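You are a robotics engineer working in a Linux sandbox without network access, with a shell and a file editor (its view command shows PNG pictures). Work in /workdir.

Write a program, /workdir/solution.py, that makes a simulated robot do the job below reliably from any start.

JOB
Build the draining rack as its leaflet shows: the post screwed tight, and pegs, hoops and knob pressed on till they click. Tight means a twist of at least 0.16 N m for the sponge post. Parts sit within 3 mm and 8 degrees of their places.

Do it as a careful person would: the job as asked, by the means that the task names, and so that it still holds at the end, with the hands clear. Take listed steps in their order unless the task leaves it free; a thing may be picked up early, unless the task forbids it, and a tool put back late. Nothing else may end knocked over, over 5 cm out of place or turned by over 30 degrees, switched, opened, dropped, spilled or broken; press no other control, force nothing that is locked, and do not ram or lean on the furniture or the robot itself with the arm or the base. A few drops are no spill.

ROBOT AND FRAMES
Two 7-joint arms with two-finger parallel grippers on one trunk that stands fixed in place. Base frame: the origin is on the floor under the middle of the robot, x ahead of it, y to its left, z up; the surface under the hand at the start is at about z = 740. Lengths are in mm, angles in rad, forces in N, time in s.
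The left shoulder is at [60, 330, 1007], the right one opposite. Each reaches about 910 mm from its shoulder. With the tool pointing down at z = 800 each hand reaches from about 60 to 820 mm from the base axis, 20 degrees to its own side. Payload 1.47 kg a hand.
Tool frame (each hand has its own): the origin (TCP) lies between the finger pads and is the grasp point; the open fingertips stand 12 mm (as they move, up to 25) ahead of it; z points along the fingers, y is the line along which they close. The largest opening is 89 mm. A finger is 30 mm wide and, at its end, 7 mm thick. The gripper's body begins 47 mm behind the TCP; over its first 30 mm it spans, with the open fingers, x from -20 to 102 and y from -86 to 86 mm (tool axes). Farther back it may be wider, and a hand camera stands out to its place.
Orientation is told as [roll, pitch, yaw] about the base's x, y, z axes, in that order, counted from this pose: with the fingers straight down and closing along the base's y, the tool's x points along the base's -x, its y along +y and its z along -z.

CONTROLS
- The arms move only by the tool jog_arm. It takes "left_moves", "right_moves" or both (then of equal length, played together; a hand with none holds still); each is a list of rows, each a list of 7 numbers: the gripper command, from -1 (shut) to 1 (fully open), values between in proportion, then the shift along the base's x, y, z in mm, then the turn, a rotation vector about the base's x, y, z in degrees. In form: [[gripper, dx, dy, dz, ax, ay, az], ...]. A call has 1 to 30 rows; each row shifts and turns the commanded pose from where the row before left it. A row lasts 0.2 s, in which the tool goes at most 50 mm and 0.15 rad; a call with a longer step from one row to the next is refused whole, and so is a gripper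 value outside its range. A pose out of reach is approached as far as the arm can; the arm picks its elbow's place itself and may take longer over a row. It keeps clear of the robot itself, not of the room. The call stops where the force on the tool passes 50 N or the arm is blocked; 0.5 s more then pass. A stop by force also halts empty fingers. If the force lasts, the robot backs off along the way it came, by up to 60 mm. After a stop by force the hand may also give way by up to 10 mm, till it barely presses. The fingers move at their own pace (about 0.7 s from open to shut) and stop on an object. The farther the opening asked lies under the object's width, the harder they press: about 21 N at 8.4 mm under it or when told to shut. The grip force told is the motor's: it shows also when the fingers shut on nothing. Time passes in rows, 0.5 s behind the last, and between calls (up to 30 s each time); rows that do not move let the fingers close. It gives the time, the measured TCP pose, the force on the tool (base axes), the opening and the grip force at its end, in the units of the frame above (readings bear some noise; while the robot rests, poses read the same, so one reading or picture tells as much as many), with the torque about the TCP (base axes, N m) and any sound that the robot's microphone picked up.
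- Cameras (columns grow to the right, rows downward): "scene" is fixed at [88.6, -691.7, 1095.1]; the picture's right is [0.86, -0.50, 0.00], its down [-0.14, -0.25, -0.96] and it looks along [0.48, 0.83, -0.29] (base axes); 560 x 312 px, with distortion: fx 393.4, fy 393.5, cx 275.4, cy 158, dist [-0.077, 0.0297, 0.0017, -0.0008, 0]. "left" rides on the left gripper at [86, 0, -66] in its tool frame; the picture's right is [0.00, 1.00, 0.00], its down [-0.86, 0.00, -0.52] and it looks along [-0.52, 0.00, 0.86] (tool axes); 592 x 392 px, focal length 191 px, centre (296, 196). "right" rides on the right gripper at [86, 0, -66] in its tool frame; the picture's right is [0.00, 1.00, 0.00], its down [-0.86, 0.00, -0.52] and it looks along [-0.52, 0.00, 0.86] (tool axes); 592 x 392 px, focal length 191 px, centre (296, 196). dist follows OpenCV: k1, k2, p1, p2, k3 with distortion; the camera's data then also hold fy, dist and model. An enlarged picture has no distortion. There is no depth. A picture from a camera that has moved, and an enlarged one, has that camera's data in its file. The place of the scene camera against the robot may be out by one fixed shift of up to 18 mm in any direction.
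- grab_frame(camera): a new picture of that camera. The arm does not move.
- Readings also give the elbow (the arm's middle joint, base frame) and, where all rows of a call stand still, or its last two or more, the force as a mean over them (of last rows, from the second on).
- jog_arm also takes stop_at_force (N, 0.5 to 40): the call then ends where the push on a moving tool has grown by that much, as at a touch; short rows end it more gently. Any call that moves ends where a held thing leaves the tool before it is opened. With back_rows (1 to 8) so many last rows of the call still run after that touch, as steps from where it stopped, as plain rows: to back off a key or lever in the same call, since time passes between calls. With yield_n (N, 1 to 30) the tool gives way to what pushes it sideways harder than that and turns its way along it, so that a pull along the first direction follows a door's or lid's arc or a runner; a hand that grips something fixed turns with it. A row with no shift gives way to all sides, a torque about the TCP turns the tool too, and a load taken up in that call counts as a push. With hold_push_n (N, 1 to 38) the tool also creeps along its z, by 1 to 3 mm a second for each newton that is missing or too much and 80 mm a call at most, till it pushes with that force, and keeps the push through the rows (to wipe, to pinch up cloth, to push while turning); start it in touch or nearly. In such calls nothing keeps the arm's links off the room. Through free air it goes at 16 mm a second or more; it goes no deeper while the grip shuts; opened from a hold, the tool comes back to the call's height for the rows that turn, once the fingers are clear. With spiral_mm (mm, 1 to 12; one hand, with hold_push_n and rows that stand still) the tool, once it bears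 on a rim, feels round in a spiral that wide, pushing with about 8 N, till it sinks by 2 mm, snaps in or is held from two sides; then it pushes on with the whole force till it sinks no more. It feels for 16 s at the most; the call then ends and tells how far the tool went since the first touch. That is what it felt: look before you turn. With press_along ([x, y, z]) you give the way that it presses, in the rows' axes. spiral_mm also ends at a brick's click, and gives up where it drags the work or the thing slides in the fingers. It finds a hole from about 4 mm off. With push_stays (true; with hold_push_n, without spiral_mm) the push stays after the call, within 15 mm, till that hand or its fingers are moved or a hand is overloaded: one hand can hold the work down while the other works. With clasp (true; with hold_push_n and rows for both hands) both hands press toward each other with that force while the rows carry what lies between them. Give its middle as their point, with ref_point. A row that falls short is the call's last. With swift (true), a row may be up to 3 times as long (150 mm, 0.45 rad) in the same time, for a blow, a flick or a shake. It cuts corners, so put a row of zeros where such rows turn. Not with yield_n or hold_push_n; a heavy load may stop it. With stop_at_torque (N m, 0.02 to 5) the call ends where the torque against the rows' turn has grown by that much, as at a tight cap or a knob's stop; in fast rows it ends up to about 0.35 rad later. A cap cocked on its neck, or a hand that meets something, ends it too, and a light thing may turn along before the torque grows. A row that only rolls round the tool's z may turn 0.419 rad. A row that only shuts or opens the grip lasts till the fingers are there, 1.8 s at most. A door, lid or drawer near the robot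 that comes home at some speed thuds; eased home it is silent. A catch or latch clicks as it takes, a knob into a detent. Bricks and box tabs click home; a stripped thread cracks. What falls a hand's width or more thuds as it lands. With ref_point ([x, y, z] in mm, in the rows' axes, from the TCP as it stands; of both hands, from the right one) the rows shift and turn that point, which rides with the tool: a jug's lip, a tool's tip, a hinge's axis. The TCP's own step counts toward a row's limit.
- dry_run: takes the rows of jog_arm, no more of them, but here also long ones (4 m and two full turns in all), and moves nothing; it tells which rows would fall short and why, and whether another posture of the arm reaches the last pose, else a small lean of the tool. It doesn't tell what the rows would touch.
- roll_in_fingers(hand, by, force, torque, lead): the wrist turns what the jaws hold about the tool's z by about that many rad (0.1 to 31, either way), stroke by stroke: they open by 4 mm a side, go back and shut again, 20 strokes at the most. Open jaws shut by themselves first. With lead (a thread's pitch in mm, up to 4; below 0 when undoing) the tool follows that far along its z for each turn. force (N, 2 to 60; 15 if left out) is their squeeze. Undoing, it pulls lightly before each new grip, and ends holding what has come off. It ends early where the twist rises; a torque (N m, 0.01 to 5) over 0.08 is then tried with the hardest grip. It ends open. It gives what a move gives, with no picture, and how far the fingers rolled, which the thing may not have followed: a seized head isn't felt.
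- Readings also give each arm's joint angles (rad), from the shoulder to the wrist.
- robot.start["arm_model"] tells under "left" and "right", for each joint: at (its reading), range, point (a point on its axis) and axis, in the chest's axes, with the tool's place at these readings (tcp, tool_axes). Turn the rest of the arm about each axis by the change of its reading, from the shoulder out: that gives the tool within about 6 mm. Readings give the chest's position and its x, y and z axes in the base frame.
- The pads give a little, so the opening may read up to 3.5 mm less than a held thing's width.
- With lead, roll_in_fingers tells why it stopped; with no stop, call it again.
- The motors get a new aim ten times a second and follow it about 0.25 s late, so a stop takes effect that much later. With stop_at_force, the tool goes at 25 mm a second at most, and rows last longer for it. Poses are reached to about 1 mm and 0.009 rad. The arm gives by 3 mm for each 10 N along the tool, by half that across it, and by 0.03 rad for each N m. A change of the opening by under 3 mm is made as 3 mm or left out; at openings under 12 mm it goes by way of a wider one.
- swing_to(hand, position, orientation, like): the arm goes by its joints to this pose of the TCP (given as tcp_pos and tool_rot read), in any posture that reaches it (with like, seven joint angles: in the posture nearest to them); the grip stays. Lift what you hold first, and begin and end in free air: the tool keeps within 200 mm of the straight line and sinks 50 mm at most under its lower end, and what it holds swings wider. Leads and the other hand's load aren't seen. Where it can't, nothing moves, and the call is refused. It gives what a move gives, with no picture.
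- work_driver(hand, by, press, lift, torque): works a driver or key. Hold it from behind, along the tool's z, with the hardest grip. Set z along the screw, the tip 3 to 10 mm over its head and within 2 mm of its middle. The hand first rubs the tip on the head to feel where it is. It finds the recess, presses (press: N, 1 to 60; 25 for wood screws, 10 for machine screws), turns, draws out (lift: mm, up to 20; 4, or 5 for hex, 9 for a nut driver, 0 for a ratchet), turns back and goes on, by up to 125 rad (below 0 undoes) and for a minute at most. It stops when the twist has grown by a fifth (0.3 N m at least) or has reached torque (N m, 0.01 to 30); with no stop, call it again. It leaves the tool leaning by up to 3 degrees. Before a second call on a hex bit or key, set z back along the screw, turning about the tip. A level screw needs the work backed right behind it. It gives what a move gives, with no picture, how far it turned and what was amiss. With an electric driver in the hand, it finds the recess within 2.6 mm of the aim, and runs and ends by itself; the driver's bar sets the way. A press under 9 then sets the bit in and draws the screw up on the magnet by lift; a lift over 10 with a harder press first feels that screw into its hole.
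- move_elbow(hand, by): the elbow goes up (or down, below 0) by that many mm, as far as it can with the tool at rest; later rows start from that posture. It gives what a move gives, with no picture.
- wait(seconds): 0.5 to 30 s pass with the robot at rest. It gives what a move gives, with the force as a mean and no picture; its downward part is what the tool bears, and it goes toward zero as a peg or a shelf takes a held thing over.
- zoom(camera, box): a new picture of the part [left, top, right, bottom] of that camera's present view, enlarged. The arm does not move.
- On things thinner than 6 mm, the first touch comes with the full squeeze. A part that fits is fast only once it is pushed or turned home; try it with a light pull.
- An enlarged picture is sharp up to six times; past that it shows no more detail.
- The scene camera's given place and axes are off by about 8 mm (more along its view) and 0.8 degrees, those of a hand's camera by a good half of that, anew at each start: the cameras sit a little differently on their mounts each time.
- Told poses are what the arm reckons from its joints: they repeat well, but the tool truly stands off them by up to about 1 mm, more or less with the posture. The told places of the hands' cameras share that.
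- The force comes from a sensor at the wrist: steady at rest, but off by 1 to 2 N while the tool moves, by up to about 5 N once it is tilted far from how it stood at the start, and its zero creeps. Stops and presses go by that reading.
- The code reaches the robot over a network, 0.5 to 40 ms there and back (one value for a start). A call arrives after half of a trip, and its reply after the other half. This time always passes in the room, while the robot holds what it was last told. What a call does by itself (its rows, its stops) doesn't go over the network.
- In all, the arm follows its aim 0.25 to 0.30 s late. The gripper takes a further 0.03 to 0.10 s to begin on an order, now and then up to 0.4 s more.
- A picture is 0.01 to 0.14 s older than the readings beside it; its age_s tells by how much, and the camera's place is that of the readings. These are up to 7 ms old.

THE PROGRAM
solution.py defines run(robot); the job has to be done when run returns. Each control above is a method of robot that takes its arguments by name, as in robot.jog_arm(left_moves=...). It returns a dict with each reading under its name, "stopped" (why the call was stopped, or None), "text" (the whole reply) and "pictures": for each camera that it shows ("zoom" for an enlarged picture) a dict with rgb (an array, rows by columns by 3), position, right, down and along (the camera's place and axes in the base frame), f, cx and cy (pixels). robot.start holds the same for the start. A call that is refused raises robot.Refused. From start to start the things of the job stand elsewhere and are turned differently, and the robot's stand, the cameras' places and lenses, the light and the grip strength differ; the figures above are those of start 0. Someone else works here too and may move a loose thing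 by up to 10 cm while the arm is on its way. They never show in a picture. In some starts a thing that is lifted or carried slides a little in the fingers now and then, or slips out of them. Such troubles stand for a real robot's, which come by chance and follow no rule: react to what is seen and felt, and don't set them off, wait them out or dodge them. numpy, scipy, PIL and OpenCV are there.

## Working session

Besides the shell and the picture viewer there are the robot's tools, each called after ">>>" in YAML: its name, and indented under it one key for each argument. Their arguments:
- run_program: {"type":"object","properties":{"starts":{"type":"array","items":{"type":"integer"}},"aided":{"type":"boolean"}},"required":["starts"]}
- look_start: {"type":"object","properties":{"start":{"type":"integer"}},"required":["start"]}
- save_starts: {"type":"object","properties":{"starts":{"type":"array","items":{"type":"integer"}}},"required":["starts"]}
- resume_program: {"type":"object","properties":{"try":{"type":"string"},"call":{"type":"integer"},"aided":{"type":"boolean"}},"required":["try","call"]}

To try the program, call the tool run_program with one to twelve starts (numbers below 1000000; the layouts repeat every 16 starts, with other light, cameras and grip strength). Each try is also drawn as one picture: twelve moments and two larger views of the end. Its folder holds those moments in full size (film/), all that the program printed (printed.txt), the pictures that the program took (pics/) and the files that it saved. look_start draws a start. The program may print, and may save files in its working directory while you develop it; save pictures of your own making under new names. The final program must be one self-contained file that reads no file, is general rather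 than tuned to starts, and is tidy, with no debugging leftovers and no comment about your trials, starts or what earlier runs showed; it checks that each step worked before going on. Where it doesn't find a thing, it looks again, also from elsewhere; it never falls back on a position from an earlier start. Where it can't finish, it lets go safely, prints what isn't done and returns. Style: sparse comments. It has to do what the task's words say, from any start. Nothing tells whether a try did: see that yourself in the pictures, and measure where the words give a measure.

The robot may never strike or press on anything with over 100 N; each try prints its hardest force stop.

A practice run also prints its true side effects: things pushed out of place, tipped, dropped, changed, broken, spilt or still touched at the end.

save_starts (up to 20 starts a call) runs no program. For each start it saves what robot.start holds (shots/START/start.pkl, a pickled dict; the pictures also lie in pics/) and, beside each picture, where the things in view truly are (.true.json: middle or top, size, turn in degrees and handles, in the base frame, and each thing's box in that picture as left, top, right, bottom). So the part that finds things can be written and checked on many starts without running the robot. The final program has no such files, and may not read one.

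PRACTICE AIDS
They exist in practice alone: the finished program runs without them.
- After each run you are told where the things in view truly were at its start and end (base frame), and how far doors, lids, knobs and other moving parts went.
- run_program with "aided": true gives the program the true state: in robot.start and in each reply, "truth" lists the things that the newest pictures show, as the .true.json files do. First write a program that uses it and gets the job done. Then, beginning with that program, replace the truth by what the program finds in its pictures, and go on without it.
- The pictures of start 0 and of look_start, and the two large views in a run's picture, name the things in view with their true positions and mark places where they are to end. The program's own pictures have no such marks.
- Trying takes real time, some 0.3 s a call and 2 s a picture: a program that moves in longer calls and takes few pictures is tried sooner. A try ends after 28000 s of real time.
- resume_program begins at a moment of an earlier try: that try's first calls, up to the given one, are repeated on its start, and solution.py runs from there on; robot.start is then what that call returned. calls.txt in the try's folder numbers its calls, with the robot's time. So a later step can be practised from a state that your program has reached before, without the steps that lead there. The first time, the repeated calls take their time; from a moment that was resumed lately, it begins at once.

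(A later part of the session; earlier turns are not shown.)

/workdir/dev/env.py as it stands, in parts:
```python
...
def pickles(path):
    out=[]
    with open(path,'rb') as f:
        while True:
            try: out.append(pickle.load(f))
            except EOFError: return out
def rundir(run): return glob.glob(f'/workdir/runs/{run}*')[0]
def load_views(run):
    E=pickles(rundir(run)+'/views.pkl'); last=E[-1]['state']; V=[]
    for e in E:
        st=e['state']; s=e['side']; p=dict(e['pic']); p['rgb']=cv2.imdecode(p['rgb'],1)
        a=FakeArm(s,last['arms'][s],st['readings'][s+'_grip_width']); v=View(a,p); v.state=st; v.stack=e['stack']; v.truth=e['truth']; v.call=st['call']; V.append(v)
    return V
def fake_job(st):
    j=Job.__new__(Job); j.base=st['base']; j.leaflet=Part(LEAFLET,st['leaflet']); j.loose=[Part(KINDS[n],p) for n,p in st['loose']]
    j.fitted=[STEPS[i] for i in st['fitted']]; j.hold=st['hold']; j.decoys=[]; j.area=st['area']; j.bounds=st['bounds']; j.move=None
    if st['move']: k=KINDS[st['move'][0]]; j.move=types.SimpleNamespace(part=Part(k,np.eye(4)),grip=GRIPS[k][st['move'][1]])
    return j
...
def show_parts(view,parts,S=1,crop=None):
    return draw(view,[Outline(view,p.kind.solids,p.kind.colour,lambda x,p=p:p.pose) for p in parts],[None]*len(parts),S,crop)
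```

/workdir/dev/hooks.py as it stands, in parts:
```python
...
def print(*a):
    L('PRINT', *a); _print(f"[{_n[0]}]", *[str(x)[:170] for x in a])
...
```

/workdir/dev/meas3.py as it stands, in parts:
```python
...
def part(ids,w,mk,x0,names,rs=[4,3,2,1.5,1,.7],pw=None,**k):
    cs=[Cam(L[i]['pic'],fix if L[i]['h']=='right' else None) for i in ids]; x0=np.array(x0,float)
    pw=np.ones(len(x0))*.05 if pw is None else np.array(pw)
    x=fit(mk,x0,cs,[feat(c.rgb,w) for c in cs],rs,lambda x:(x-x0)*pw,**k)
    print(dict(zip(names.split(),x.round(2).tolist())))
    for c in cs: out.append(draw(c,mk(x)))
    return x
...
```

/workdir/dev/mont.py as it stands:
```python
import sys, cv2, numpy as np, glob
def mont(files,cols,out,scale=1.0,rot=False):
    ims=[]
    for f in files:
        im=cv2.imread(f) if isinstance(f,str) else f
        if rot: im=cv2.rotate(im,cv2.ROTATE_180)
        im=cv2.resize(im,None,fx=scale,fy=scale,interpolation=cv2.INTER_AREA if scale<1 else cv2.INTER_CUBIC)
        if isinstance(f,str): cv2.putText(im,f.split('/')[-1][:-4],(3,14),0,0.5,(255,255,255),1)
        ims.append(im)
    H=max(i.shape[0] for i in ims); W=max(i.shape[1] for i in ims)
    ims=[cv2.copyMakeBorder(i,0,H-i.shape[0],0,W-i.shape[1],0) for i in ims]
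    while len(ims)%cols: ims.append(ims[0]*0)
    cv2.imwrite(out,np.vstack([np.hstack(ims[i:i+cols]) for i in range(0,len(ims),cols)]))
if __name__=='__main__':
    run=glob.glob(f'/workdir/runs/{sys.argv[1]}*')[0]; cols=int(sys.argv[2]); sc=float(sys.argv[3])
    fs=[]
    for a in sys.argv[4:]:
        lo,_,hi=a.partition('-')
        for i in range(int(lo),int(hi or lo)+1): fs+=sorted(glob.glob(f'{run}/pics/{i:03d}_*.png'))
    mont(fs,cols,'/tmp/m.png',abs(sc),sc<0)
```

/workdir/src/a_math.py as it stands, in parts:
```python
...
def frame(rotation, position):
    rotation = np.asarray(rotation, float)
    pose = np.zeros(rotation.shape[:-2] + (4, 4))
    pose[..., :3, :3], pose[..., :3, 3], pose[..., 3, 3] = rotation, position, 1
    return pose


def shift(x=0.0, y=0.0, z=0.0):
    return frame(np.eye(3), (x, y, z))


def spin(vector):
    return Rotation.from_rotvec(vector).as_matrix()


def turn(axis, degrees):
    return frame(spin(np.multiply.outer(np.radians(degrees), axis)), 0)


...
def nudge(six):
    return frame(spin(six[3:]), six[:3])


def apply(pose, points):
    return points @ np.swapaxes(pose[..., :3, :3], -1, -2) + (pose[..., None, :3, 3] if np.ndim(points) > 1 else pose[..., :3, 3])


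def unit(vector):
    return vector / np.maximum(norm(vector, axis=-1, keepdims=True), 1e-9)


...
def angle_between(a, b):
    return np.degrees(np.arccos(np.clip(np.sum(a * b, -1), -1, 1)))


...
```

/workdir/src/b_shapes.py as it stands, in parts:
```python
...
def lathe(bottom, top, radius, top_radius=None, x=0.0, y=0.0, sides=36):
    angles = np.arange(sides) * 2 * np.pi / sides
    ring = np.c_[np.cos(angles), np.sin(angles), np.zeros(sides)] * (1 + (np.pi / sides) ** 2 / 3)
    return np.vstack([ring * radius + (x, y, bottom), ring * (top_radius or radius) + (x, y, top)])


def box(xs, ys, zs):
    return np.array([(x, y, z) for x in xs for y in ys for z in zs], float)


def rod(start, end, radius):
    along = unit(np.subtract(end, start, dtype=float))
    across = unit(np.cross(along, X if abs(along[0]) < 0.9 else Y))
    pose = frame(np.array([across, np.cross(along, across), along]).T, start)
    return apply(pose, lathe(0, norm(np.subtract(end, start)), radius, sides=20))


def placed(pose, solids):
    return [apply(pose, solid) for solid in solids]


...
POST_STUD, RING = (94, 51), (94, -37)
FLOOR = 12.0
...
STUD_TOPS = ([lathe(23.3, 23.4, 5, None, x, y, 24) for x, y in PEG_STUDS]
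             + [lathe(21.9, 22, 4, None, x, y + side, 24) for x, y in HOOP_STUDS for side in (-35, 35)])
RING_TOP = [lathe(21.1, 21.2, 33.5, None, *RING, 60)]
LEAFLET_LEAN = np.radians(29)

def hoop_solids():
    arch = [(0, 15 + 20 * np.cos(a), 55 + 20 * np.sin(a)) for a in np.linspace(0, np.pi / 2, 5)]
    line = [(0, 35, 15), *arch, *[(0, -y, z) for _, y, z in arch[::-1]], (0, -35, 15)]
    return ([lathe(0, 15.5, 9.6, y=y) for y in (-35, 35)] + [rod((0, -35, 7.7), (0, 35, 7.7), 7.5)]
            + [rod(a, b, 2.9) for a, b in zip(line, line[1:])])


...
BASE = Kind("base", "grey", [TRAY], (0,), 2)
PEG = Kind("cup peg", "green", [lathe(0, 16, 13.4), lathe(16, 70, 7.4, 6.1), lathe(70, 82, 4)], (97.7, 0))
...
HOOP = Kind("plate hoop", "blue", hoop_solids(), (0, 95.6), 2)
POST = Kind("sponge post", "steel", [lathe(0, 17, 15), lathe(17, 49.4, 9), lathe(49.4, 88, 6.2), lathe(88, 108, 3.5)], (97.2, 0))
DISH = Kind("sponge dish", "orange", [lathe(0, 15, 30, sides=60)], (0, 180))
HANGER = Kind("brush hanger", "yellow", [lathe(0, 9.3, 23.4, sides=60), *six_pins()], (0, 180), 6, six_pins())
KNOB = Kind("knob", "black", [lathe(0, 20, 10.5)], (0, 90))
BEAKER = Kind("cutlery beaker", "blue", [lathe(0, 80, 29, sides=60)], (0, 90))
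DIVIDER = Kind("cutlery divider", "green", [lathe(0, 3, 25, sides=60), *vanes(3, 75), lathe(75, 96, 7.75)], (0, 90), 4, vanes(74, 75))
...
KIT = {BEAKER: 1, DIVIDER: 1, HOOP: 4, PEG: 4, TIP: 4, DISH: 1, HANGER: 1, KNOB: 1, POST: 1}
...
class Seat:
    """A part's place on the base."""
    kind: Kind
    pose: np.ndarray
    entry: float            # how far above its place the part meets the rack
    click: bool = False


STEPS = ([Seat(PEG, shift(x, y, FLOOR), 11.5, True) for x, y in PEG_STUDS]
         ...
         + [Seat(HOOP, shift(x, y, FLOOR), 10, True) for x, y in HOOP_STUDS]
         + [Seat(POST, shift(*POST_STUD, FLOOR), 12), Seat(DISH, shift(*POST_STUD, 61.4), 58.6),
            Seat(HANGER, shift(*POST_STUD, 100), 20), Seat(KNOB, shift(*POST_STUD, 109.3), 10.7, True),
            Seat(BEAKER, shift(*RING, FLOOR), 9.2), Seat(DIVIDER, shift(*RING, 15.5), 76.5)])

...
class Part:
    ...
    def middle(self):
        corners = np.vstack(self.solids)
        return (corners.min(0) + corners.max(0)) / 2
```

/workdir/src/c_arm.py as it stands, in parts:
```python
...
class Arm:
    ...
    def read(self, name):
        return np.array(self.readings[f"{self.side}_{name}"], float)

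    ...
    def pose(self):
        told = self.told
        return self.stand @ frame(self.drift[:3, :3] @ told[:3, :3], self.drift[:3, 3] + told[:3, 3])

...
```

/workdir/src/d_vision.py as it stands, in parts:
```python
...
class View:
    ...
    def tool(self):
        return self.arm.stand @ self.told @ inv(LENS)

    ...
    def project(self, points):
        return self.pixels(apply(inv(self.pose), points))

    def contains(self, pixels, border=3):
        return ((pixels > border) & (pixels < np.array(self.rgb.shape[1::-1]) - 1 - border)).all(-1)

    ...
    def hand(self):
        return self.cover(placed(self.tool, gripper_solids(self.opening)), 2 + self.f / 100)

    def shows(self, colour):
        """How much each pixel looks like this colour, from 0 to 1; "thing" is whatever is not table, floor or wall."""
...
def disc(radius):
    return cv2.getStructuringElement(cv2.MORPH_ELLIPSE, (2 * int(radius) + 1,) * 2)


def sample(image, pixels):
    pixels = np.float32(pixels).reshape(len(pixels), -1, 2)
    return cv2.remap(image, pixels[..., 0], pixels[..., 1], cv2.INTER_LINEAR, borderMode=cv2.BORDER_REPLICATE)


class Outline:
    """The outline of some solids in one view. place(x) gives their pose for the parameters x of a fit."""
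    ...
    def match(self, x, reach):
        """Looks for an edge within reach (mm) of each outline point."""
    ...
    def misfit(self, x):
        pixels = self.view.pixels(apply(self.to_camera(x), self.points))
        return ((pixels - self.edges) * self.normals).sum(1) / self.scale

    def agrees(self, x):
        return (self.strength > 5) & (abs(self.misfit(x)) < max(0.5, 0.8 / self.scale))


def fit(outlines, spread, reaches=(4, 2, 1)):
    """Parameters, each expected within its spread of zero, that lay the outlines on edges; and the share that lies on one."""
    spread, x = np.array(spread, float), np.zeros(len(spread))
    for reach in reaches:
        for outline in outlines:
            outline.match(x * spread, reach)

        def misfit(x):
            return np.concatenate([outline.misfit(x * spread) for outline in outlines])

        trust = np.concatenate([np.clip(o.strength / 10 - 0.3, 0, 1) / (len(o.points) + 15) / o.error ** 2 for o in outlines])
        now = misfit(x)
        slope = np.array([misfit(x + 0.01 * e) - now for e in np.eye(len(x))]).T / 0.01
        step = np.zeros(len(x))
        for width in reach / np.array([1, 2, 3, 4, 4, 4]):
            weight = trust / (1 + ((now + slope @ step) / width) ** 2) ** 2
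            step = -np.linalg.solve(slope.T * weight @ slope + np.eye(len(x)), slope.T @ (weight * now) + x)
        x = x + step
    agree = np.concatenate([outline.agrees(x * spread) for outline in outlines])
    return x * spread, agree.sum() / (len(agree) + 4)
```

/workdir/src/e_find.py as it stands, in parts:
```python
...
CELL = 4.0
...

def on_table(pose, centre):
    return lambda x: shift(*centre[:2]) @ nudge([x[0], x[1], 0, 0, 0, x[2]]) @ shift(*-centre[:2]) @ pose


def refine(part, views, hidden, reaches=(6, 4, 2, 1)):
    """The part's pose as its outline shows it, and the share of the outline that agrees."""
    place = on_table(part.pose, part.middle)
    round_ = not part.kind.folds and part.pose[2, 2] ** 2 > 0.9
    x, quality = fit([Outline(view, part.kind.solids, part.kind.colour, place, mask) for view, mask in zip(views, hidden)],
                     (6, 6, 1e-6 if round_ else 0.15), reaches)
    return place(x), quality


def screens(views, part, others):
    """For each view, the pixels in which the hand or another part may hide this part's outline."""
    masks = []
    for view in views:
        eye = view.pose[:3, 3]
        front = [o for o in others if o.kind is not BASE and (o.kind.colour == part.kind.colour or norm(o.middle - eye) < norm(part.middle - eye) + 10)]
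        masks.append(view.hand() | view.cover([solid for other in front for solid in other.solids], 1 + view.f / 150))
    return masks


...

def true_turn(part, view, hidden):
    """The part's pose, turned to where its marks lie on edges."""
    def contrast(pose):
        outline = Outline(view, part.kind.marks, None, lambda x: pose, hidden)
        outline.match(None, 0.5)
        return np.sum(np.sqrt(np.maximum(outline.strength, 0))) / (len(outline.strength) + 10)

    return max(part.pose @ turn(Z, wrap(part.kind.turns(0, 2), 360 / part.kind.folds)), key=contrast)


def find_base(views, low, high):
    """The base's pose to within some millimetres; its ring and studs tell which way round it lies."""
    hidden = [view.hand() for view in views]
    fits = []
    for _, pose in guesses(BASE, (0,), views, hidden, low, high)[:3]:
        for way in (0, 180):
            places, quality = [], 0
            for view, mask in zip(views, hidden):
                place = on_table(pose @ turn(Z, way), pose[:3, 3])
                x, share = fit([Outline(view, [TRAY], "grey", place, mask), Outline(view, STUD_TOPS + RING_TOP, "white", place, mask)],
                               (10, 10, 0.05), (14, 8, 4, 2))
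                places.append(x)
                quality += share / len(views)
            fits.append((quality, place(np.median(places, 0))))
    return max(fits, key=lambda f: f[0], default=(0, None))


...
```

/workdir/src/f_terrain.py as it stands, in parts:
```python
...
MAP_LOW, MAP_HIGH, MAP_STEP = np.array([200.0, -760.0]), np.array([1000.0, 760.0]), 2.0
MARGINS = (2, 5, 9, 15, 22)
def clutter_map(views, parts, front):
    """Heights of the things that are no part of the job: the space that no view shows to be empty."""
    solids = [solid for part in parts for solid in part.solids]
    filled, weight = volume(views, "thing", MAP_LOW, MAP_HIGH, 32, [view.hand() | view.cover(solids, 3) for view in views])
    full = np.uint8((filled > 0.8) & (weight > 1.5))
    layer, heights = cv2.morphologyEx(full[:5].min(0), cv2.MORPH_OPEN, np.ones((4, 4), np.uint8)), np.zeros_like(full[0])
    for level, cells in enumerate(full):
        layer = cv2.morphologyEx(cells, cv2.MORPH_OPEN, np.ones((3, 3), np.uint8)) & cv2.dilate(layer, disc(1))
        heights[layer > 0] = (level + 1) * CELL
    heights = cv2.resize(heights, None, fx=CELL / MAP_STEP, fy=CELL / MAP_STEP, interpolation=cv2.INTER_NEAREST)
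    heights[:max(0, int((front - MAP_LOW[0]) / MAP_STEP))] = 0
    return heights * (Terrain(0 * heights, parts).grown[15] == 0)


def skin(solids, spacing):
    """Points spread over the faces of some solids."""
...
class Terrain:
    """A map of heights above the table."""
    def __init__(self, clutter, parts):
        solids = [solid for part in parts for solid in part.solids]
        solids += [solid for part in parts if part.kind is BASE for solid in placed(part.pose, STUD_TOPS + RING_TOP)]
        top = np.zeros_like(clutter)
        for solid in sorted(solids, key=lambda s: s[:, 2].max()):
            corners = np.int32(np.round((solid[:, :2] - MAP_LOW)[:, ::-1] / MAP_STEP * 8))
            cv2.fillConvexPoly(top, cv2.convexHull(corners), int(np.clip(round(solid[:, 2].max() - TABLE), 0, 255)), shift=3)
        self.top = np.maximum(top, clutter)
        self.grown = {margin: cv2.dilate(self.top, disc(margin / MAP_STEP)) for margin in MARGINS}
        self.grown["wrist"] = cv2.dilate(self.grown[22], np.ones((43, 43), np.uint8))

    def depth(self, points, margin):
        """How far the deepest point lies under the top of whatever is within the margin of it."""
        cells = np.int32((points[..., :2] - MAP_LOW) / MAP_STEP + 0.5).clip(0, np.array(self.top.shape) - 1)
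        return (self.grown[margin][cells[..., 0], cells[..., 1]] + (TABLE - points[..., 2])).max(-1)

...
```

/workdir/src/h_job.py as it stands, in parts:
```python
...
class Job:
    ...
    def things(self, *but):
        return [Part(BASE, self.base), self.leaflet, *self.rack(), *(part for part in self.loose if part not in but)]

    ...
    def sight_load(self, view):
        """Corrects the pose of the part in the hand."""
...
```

View /tmp/m.png

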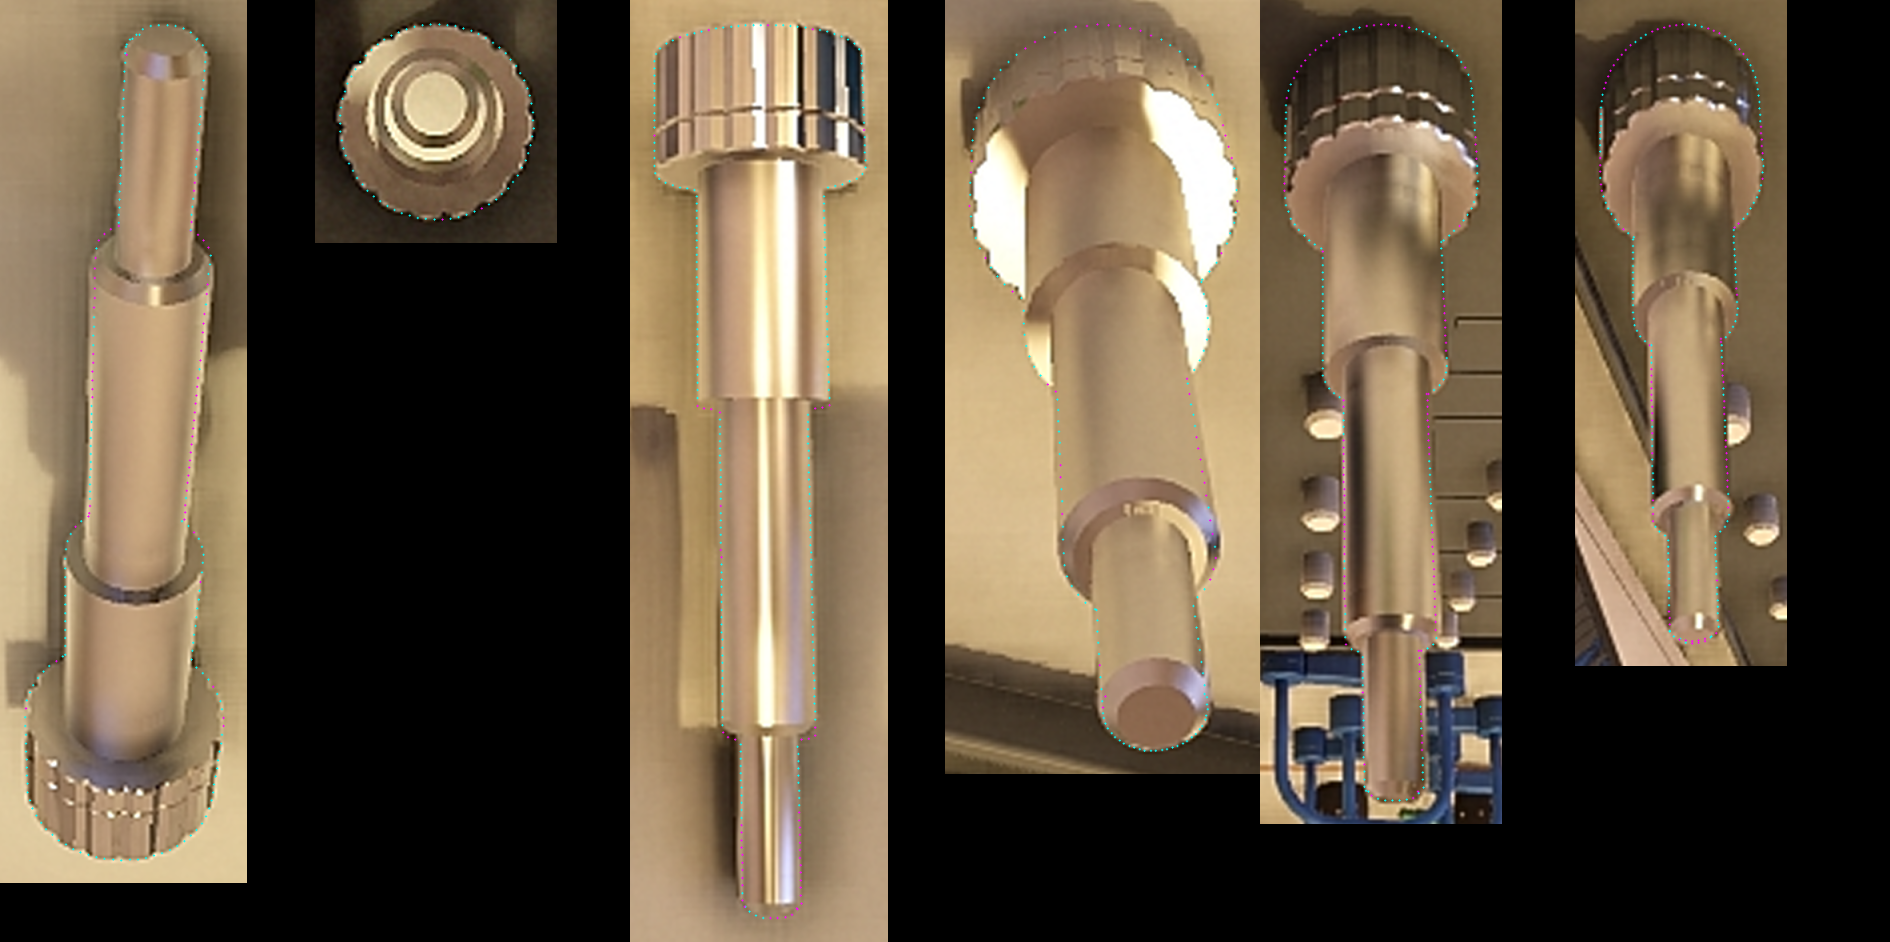

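View /tmp/m2.png

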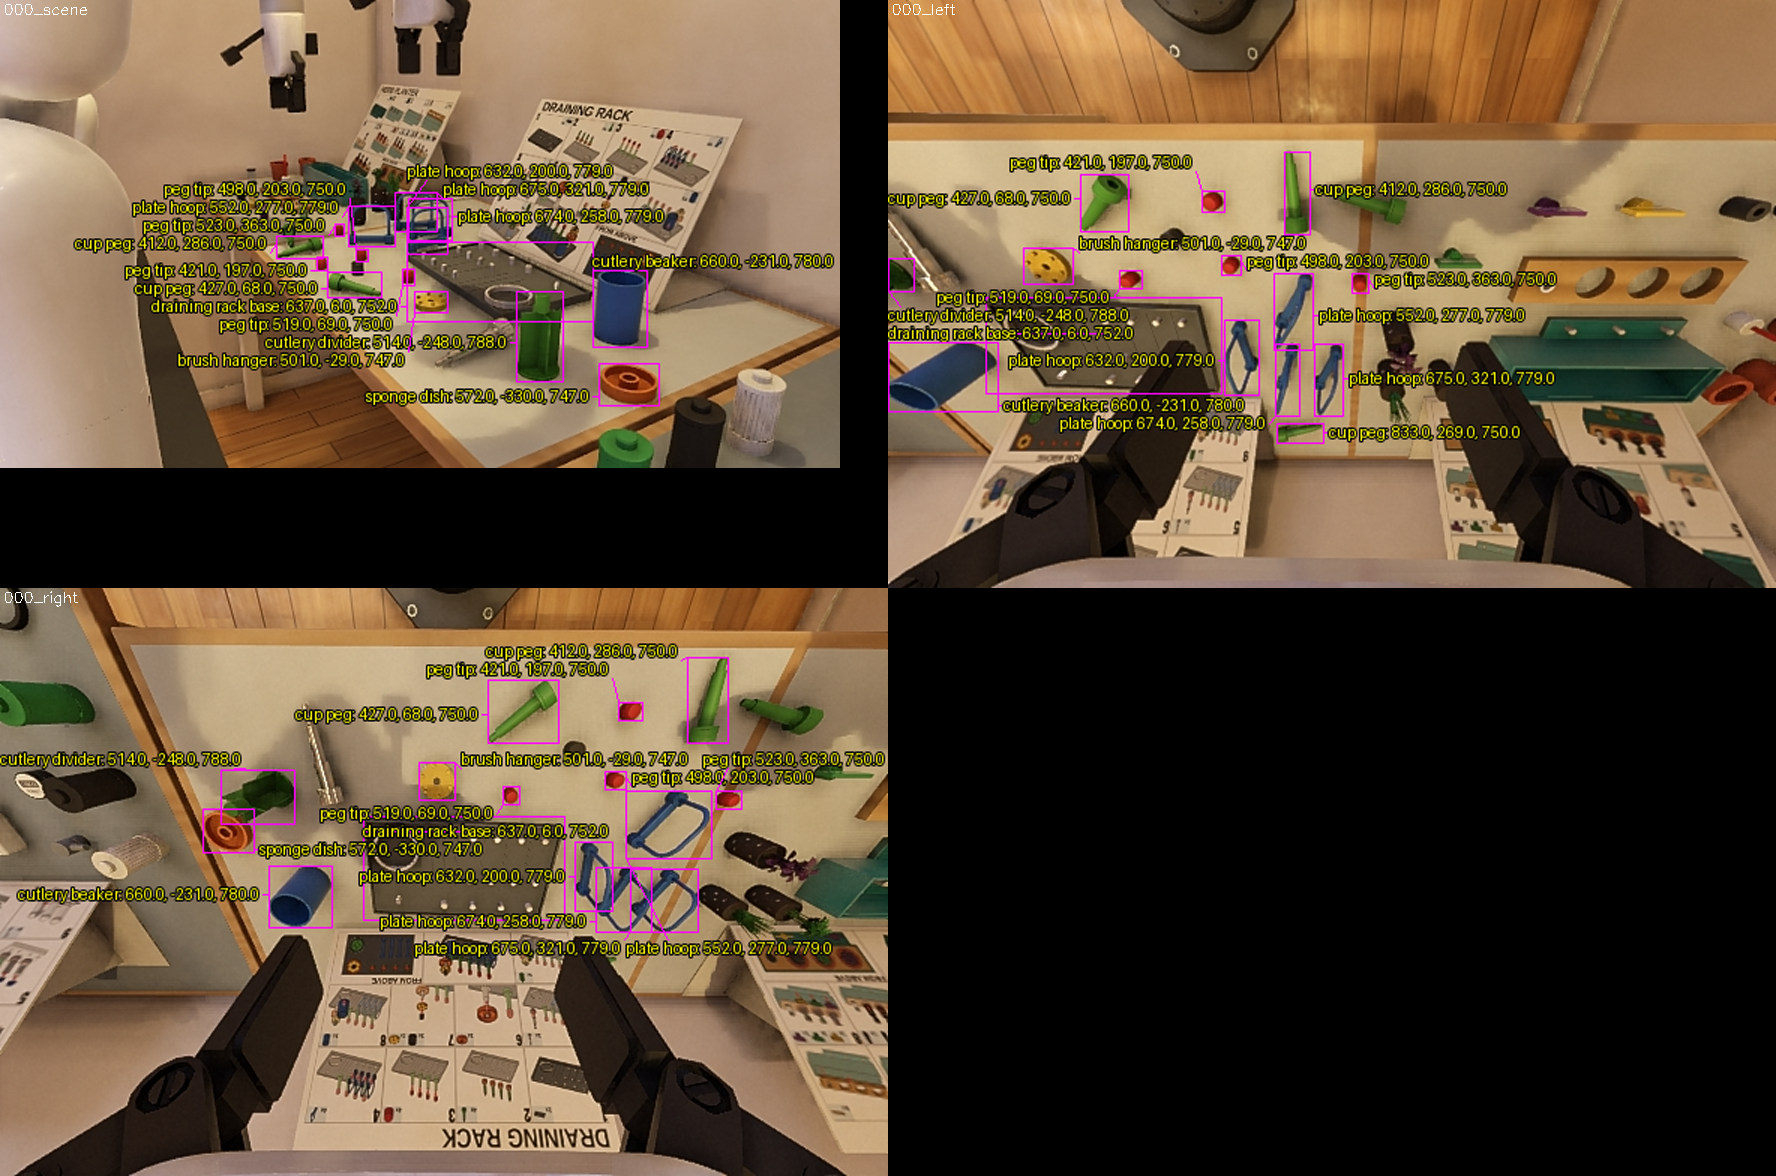

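```bash
cd /workdir && cat > /tmp/t.py <<'P'
exec(open('/workdir/dev/env.py').read())
V=load_views('015_start18'); ims=[]
for i,v in enumerate(V):
    if 'sight_part' in v.stack and len(v.state['fitted'])==2:
        ps=[Part(HOOP,q) for n,q in v.state['loose'] if 'hoop' in n]; p=min(ps,key=lambda p:norm(p.middle[:2]-(647,64)))
        p.pose,q=refine(p,[v],[v.hand()]); print(q); ims.append(show_parts(v,[p],3,30))
    if 'insert' in v.stack and len(v.state['fitted'])==2:
        j=fake_job(v.state); j.sight_load(v)
        ims.append(show_parts(v,[Part(HOOP,v.tool@j.hold)],3,30))
mont(ims,3,'/tmp/m.png',1)
P
python3 /tmp/t.py
```

```text
0.36065573770491804
```

View /tmp/m.png

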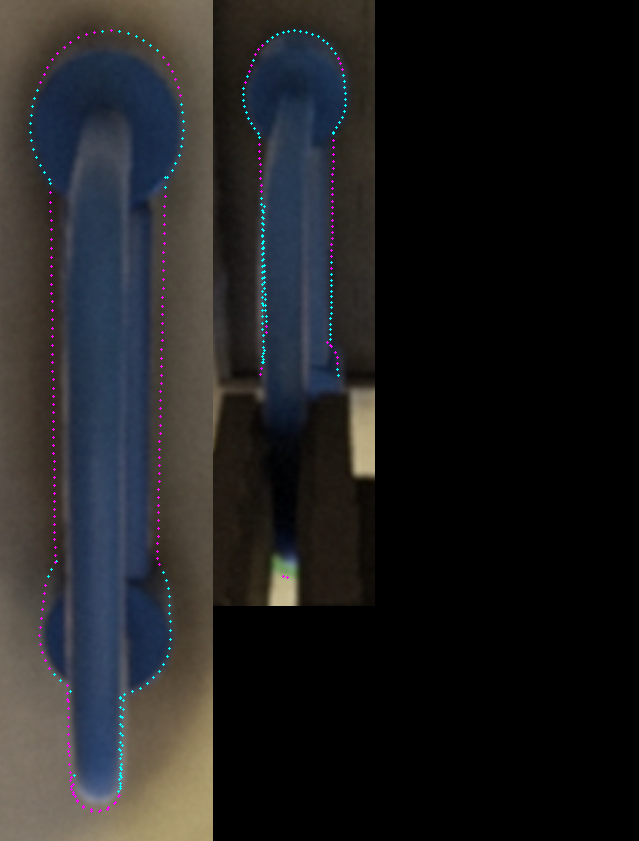

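```bash
cd /workdir && cat > /tmp/t.py <<'P'
exec(open('/workdir/dev/env.py').read())
def hoop2():
    arch = [(0, 15 + 20 * np.cos(a), 55 + 20 * np.sin(a)) for a in np.linspace(0, np.pi / 2, 5)]
    line = [(0, 35, 15), *arch, *[(0, -y, z) for _, y, z in arch[::-1]], (0, -35, 15)]
    return ([lathe(0, 15.5, 9.6, y=y) for y in (-35, 35)] + [rod((0, -35, 9), (0, 35, 9), 5.6)]
            + [rod(a, b, 2.9) for a, b in zip(line, line[1:])])
HOOP.solids=hoop2()
out=[]
for run in('015_start17','015_start18','015_start19','015_start16'):
  V=load_views(run)
  for v in V[12:60]:
    for n,q in v.state['loose']:
        if 'hoop' in n:
            p=Part(HOOP,q); px=v.project(np.vstack(p.solids))
            if v.contains(px).all() and v.hand()[np.int32(px[:,1]),np.int32(px[:,0])].mean()<.05:
                d=p.middle-v.pose[:3,3]; out.append((v.f/norm(d)*abs(unit(d)@q[:3,0]),v,p))
out.sort(key=lambda o:-o[0]); ims=[]
for s,v,p in out[:8]:
    p.pose,q=refine(p,[v],[v.hand()]); print(s,q); ims.append(show_parts(v,[p],4,20))
mont(ims,4,'/tmp/m.png',1)
P
python3 /tmp/t.py
```

```text
0.6988729074251515 0.5960591133004927
0.6310565436330631 0.6612903225806451
0.621476507104018 0.7295918367346939
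0.5821400295460561 0.5029940119760479
0.5618688233604922 0.7314285714285714
0.5138674984047198 0.7080745341614907
0.5101411792199624 0.546583850931677
0.4606451602591093 0.7342657342657343
```

View /tmp/m.png

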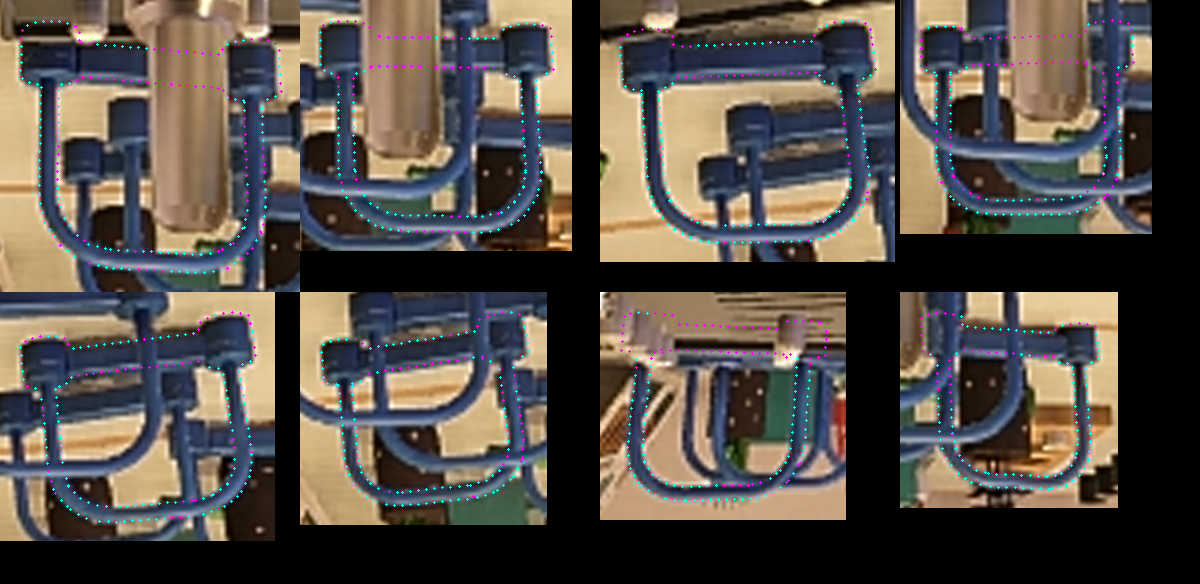

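```bash
cd /workdir && cat > /tmp/t.py <<'P'
exec(open('/workdir/dev/env.py').read())
def hoop2(w,z0,z1,r,h,wire,top,bend):
    arch = [(0, 35-bend + bend * np.cos(a), top-bend + bend * np.sin(a)) for a in np.linspace(0, np.pi / 2, 5)]
    line = [(0, 35, 15), *arch, *[(0, -y, z) for _, y, z in arch[::-1]], (0, -35, 15)]
    return ([lathe(0, h, r, y=y) for y in (-35, 35)] + [box((-w,w),(-35,35),(z0,z1))]
            + [rod(a, b, wire) for a, b in zip(line, line[1:])])
out=[];tops=[]
for run in('015_start17','015_start18','015_start19','015_start16'):
  V=load_views(run)
  for v in V[:60]:
    for n,q in v.state['loose']:
        if 'hoop' in n:
            p=Part(HOOP,q); px=v.project(np.vstack(p.solids))
            if v.contains(px).all() and v.hand()[np.int32(px[:,1]),np.int32(px[:,0])].mean()<.05:
                d=p.middle-v.pose[:3,3]; out.append((v.f/norm(d),v,p,fake_job(v.state)))
out.sort(key=lambda o:-o[0]); out=out[:14]; print([round(o[0],1) for o in out])
H=[screens([v],p,[t for t in j.things() if norm(t.middle-p.middle)>5]) for s,v,p,j in out]
def score(par):
    HOOP.solids=hoop2(*par); t=0
    for (s,v,p,j),h in zip(out,H):
        pose,q=refine(p,[v],h,(3,2,1)); o=Outline(v,HOOP.solids,'blue',lambda x:pose,h[0]); o.match(None,1.5)
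        t+=s*np.mean(np.exp(-(o.misfit(None)/.5)**2)*(o.strength>4)) if len(o.points)>20 else 0
    return t
par=np.array([5.5,1,12,9.6,15.5,2.9,75,20]); best=score(par); print(best)
for sc in(1,1,.5,.5):
    for k,st in enumerate([.5,1,1,.3,1,.2,1,2]):
        for sg in(1,-1):
            q=par.copy(); q[k]+=sg*st*sc; s=score(q)
            if s>best: best,par=s,q; break
    print(best,par)
P
python3 /tmp/t.py
```

```text
[np.float64(2.6), np.float64(0.8), np.float64(0.7), np.float64(0.7), np.float64(0.7), np.float64(0.7), np.float64(0.7), np.float64(0.7), np.float64(0.7), np.float64(0.7), np.float64(0.7), np.float64(0.7), np.float64(0.7), np.float64(0.7)]
5.444482671280107
7.088011072497018 [ 6.   2.  13.   9.3 15.5  2.7 74.  22. ]
7.631931645634467 [ 5.5  3.  14.   9.  15.5  2.7 74.  22. ]
7.768418529408531 [ 5.5   3.5  13.5   9.15 16.    2.7  74.   22.  ]
7.80026365171632 [ 5.5  4.  14.   9.  15.5  2.7 74.  22. ]
```

```bash
cd /workdir && python3 - <<'P'
import re
def sub(f,a,b):
    s=open(f).read(); assert a in s,(f,a); open(f,'w').write(s.replace(a,b,1))
f='src/b_shapes.py'
sub(f,'''    arch = [(0, 15 + 20 * np.cos(a), 55 + 20 * np.sin(a)) for a in np.linspace(0, np.pi / 2, 5)]''','''    arch = [(0, 13 + 22 * np.cos(a), 52.7 + 22 * np.sin(a)) for a in np.linspace(0, np.pi / 2, 5)]''')
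sub(f,'''    return ([lathe(0, 15.5, 9.6, y=y) for y in (-35, 35)] + [rod((0, -35, 7.7), (0, 35, 7.7), 7.5)]
            + [rod(a, b, 2.9) for a, b in zip(line, line[1:])])''','''    return ([lathe(0, 15.5, 9.2, y=y) for y in (-35, 35)] + [box((-5.5, 5.5), (-35, 35), (3, 14))]
            + [rod(a, b, 2.8) for a, b in zip(line, line[1:])])''')
sub(f,'''[lathe(0, 17, 15), lathe(17, 49.4, 9), lathe(49.4, 88, 6.2), lathe(88, 108, 3.5)], (97.2, 0))''','''[lathe(0, 17, 15), lathe(17, 50, 9), lathe(50, 91, 6.4), lathe(91, 111.5, 3.8)], (96.9, 0))''')
sub(f,'''shift(*POST_STUD, 61.4), 58.6),
            Seat(HANGER, shift(*POST_STUD, 100), 20), Seat(KNOB, shift(*POST_STUD, 109.3), 10.7, True),
            Seat(BEAKER, shift(*RING, FLOOR), 9.2), Seat(DIVIDER, shift(*RING, 15.5), 76.5)])''','''shift(*POST_STUD, 62), 62),
            Seat(HANGER, shift(*POST_STUD, 104), 20), Seat(KNOB, shift(*POST_STUD, 113), 11, True),
            Seat(BEAKER, shift(*RING, FLOOR), 9.2), Seat(DIVIDER, shift(*RING, 16), 76)])''')
sub(f,'''LEAFLET_LEAN =''','''RELIEF = ([box((-139, 139), (-81, 81), (0, FLOOR))] + STUD_TOPS + RING_TOP + [lathe(FLOOR, 26, 6, None, *POST_STUD)]
          + [box((side * 135, side * 139), (-81, 81), (0, 16)) for side in (-1, 1)]
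          + [box((-139, 139), (side * 77, side * 81), (0, 16)) for side in (-1, 1)])
LEAFLET_LEAN =''')
sub('src/f_terrain.py','''        solids = [solid for part in parts for solid in part.solids]
        solids += [solid for part in parts if part.kind is BASE for solid in placed(part.pose, STUD_TOPS + RING_TOP)]
''','''        solids = [solid for part in parts for solid in (placed(part.pose, RELIEF) if part.kind is BASE else part.solids)]
''')
sub('src/e_find.py','''if o.kind is not BASE and (o.kind''','''if o.kind in KIT and (o.kind''')
P
cat > /tmp/t.py <<'P'
exec(open('/workdir/dev/env.py').read())
V=load_views('015_start16')
print([(v.call,v.stack[0],round(v.f)) for v in V[12:24]])
ims=[cv2.resize(v.rgb[...,::-1],None,fx=1,fy=1) for v in V[13:17]]
ims+=[np.uint8(np.dstack([v.shows('green'),v.shows('black'),v.shows('steel')])*255) for v in V[13:17]]
mont(ims,4,'/tmp/m.png',.8)
P
python3 /tmp/t.py
```

```text
[(21, 'sight_part', 598), (28, 'views_over', 191), (30, 'views_over', 191), (32, 'views_over', 191), (34, 'sight_part', 638), (36, 'views_over', 191), (38, 'views_over', 191), (40, 'views_over', 191), (42, 'sight_part', 638), (44, 'views_over', 191), (46, 'views_over', 191), (48, 'views_over', 191)]
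```

View /tmp/m.png

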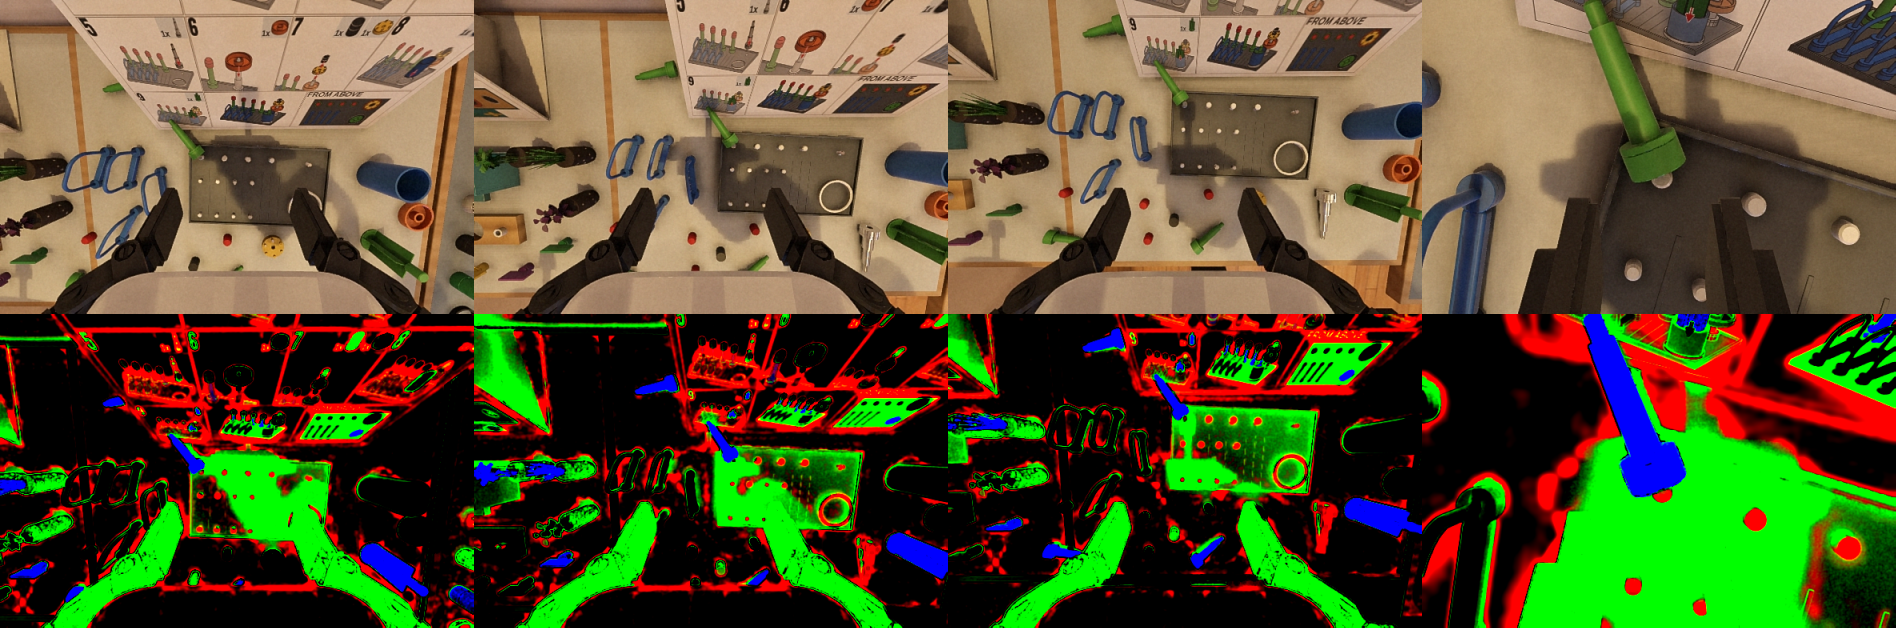

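```bash
cd /workdir && python3 - <<'P'
def sub(f,a,b):
    s=open(f).read(); assert a in s,(f,a); open(f,'w').write(s.replace(a,b,1))
f='src/e_find.py'
sub(f,'''def on_table(pose, centre):
    return lambda x: shift(*centre[:2]) @ nudge([x[0], x[1], 0, 0, 0, x[2]]) @ shift(*-centre[:2]) @ pose


def refine(part, views, hidden, reaches=(6, 4, 2, 1)):
    """The part's pose as its outline shows it, and the share of the outline that agrees."""
    place = on_table(part.pose, part.middle)
    round_ = not part.kind.folds and part.pose[2, 2] ** 2 > 0.9
    x, quality = fit([Outline(view, part.kind.solids, part.kind.colour, place, mask) for view, mask in zip(views, hidden)],
                     (6, 6, 1e-6 if round_ else 0.15), reaches)
    return place(x), quality
''','''def moved(pose, centre):
    """The pose as a function of a small shift and a turn about a centre."""
    return lambda x: shift(*centre) @ nudge(x) @ shift(*-centre) @ pose


def refine(part, views, hidden, reaches=(6, 4, 2, 1)):
    """The part's pose as its outline shows it, and the share of the outline that agrees."""
    place = moved(part.pose, part.middle)
    spread = (6, 6, 0, 0, 0, 0.15 * (part.kind.folds or part.pose[2, 2] ** 2 < 0.9 or False))
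    x, quality = fit([Outline(view, part.kind.solids, part.kind.colour, place, mask) for view, mask in zip(views, hidden)],
                     np.multiply((1.5, 1.5, 1, 0.05, 0.05, 0.05), len(views)) if part.astray else spread, reaches)
    return place(x), quality
''')
sub(f,'''    spread = (6, 6, 0, 0, 0, 0.15 * (part.kind.folds or part.pose[2, 2] ** 2 < 0.9 or False))
''','''    spread = (6, 6, 0, 0, 0, 0.15 if part.kind.folds or part.pose[2, 2] ** 2 < 0.9 else 0)
''')
sub(f,'''                place = on_table(pose @ turn(Z, way), pose[:3, 3])''','''                place = moved(pose @ turn(Z, way), pose[:3, 3])''')
sub(f,'''(10, 10, 0.05), (14, 8, 4, 2))''','''(10, 10, 0, 0, 0, 0.05), (14, 8, 4, 2))''')
sub(f,'''def true_turn(''','''def strays(kind, views, low, high, others, ground):
    """Parts of a kind that may lie anyhow, on or against other things: random poses climb towards its colour in all views.
    Gives each with its score, the best first."""
    dice, images = np.random.default_rng(0), []
    for view in views:
        image = np.float32(view.shows(kind.colour))
        for other in others:
            if other.kind in KIT:
                cover = view.cover(other.solids, 1) > 0
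                image[cover] = np.maximum(image[cover] * (other.kind.colour != kind.colour), 0.4)
        images.append(cv2.copyMakeBorder(np.where(view.hand(), 0.4, image)[1:-1, 1:-1], 1, 1, 1, 1, cv2.BORDER_CONSTANT, value=0.4))

    def shown(points):
        colour = np.mean([sample(image, view.project(points)) for view, image in zip(views, images)], 0)
        return colour - np.clip(ground.depth(points[..., None, :], 0) / 10 - 0.3, 0, 1)

    middle = np.vstack(kind.solids).mean(0)
    points = np.vstack([0.85 * (skin([solid], 4) - solid.mean(0)) + solid.mean(0) for solid in kind.solids]) - middle
    points = dice.permutation(points)[:120]
    cells = np.mgrid[low[0]:high[0]:CELL, low[1]:high[1]:CELL, TABLE + 3:TABLE + 110:CELL].reshape(3, -1, int(107 // CELL) + 1)
    cells = np.vstack([block[shown(block) > 0.65] for block in np.array_split(np.moveaxis(cells, 0, -1), 8)])
    if not len(cells):
        return []
    rotations = Rotation.from_quat(dice.normal(size=(12000, 4))).as_matrix()
    poses = frame(rotations, dice.choice(cells, 12000) - (rotations @ dice.choice(points, 12000)[..., None])[..., 0])
    scores = shown(apply(poses, points)).mean(1)
    for count, size in zip(np.geomspace(1500, 150, 40), np.geomspace(5, 0.4, 40)):
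        best = np.argsort(-scores)[:int(count)]
        poses, scores = poses[best], scores[best]
        steps = dice.normal(size=(len(poses), 4, 6)) * size / np.repeat([1, norm(points, axis=1).max()], 3)
        tries = poses[:, None] @ frame(spin(steps[..., 3:].reshape(-1, 3)), steps[..., :3].reshape(-1, 3)).reshape(-1, 4, 4, 4)
        for k in range(4):
            score = shown(apply(tries[:, k], points)).mean(1)
            poses[score > scores], scores = tries[score > scores, k], np.maximum(score, scores)
    parts = []
    for k in np.argsort(-scores):
        part = Part(kind, poses[k] @ shift(*-middle), True)
        if len(parts) < 8 and not any(near(part, other.pose, 15, 30) for _, other in parts):
            parts.append((scores[k], part))
    fits = []
    for score, part in parts:
        part.pose, quality = refine(part, views, screens(views, part, others), (3, 2, 1))
        fits.append((score + quality, part))
    return sorted(fits, key=lambda f: -f[0])


def near(part, pose, distance, degrees):
    """Whether a part lies within this distance and angle of a pose, whatever its turn about its own axis."""
    return norm(part.middle - Part(part.kind, pose).middle) < distance and angle_between(part.pose[:3, 2], pose[:3, 2]) < degrees


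def true_turn(''')
sub('src/b_shapes.py','''    pose: np.ndarray

    @property
    def solids''','''    pose: np.ndarray
    astray: bool = False    # it rests on or against something, not on the bare table

    @property
    def solids''')
sub('src/f_terrain.py','''        self.grown = {margin: cv2.dilate(self.top, disc(margin / MAP_STEP)) for margin in MARGINS}''','''        self.grown = {margin: cv2.dilate(self.top, disc(margin / MAP_STEP)) for margin in (0, *MARGINS)}''')
sub('src/d_vision.py','''        slope = np.array([misfit(x + 0.01 * e) - now for e in np.eye(len(x))]).T / 0.01''','''        slope = np.array([misfit(x + 0.01 * e) - now if e @ spread else 0 * now for e in np.eye(len(x))]).T / 0.01''')
P
cat > /tmp/t.py <<'P'
exec(open('/workdir/dev/env.py').read())
V=load_views('015_start16'); S=pickles(rundir('015_start16')+'/states.pkl')[0]; clutter=cv2.imdecode(S['clutter'],0)
j=fake_job(V[13].state); ims=[]
for vs in (V[13:16],V[13:17]):
    t=time.time(); spot=np.array([690,120])
    R=strays(PEG,vs,spot-190,spot+190,j.things(),Terrain(clutter,j.things()[:2])); print(time.time()-t)
    for s,p in R: print(round(s,2),p.middle,p.pose[:3,2])
    ims+=[show_parts(v,[R[0][1]],3,30) for v in V[13:17]]
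mont(ims,4,'/tmp/m.png',.7)
P
python3 /tmp/t.py
```

```text
1.7376375198364258
1.9 [731.47 142.23 764.61] [0.79 0.59 0.16]
1.2 [710.36 127.29 790.81] [-0.09  0.08  0.99]
2.180152416229248
1.53 [731.34 142.24 764.56] [0.8  0.59 0.15]
1.21 [710.31 128.08 792.94] [-0.05  0.    1.  ]
```

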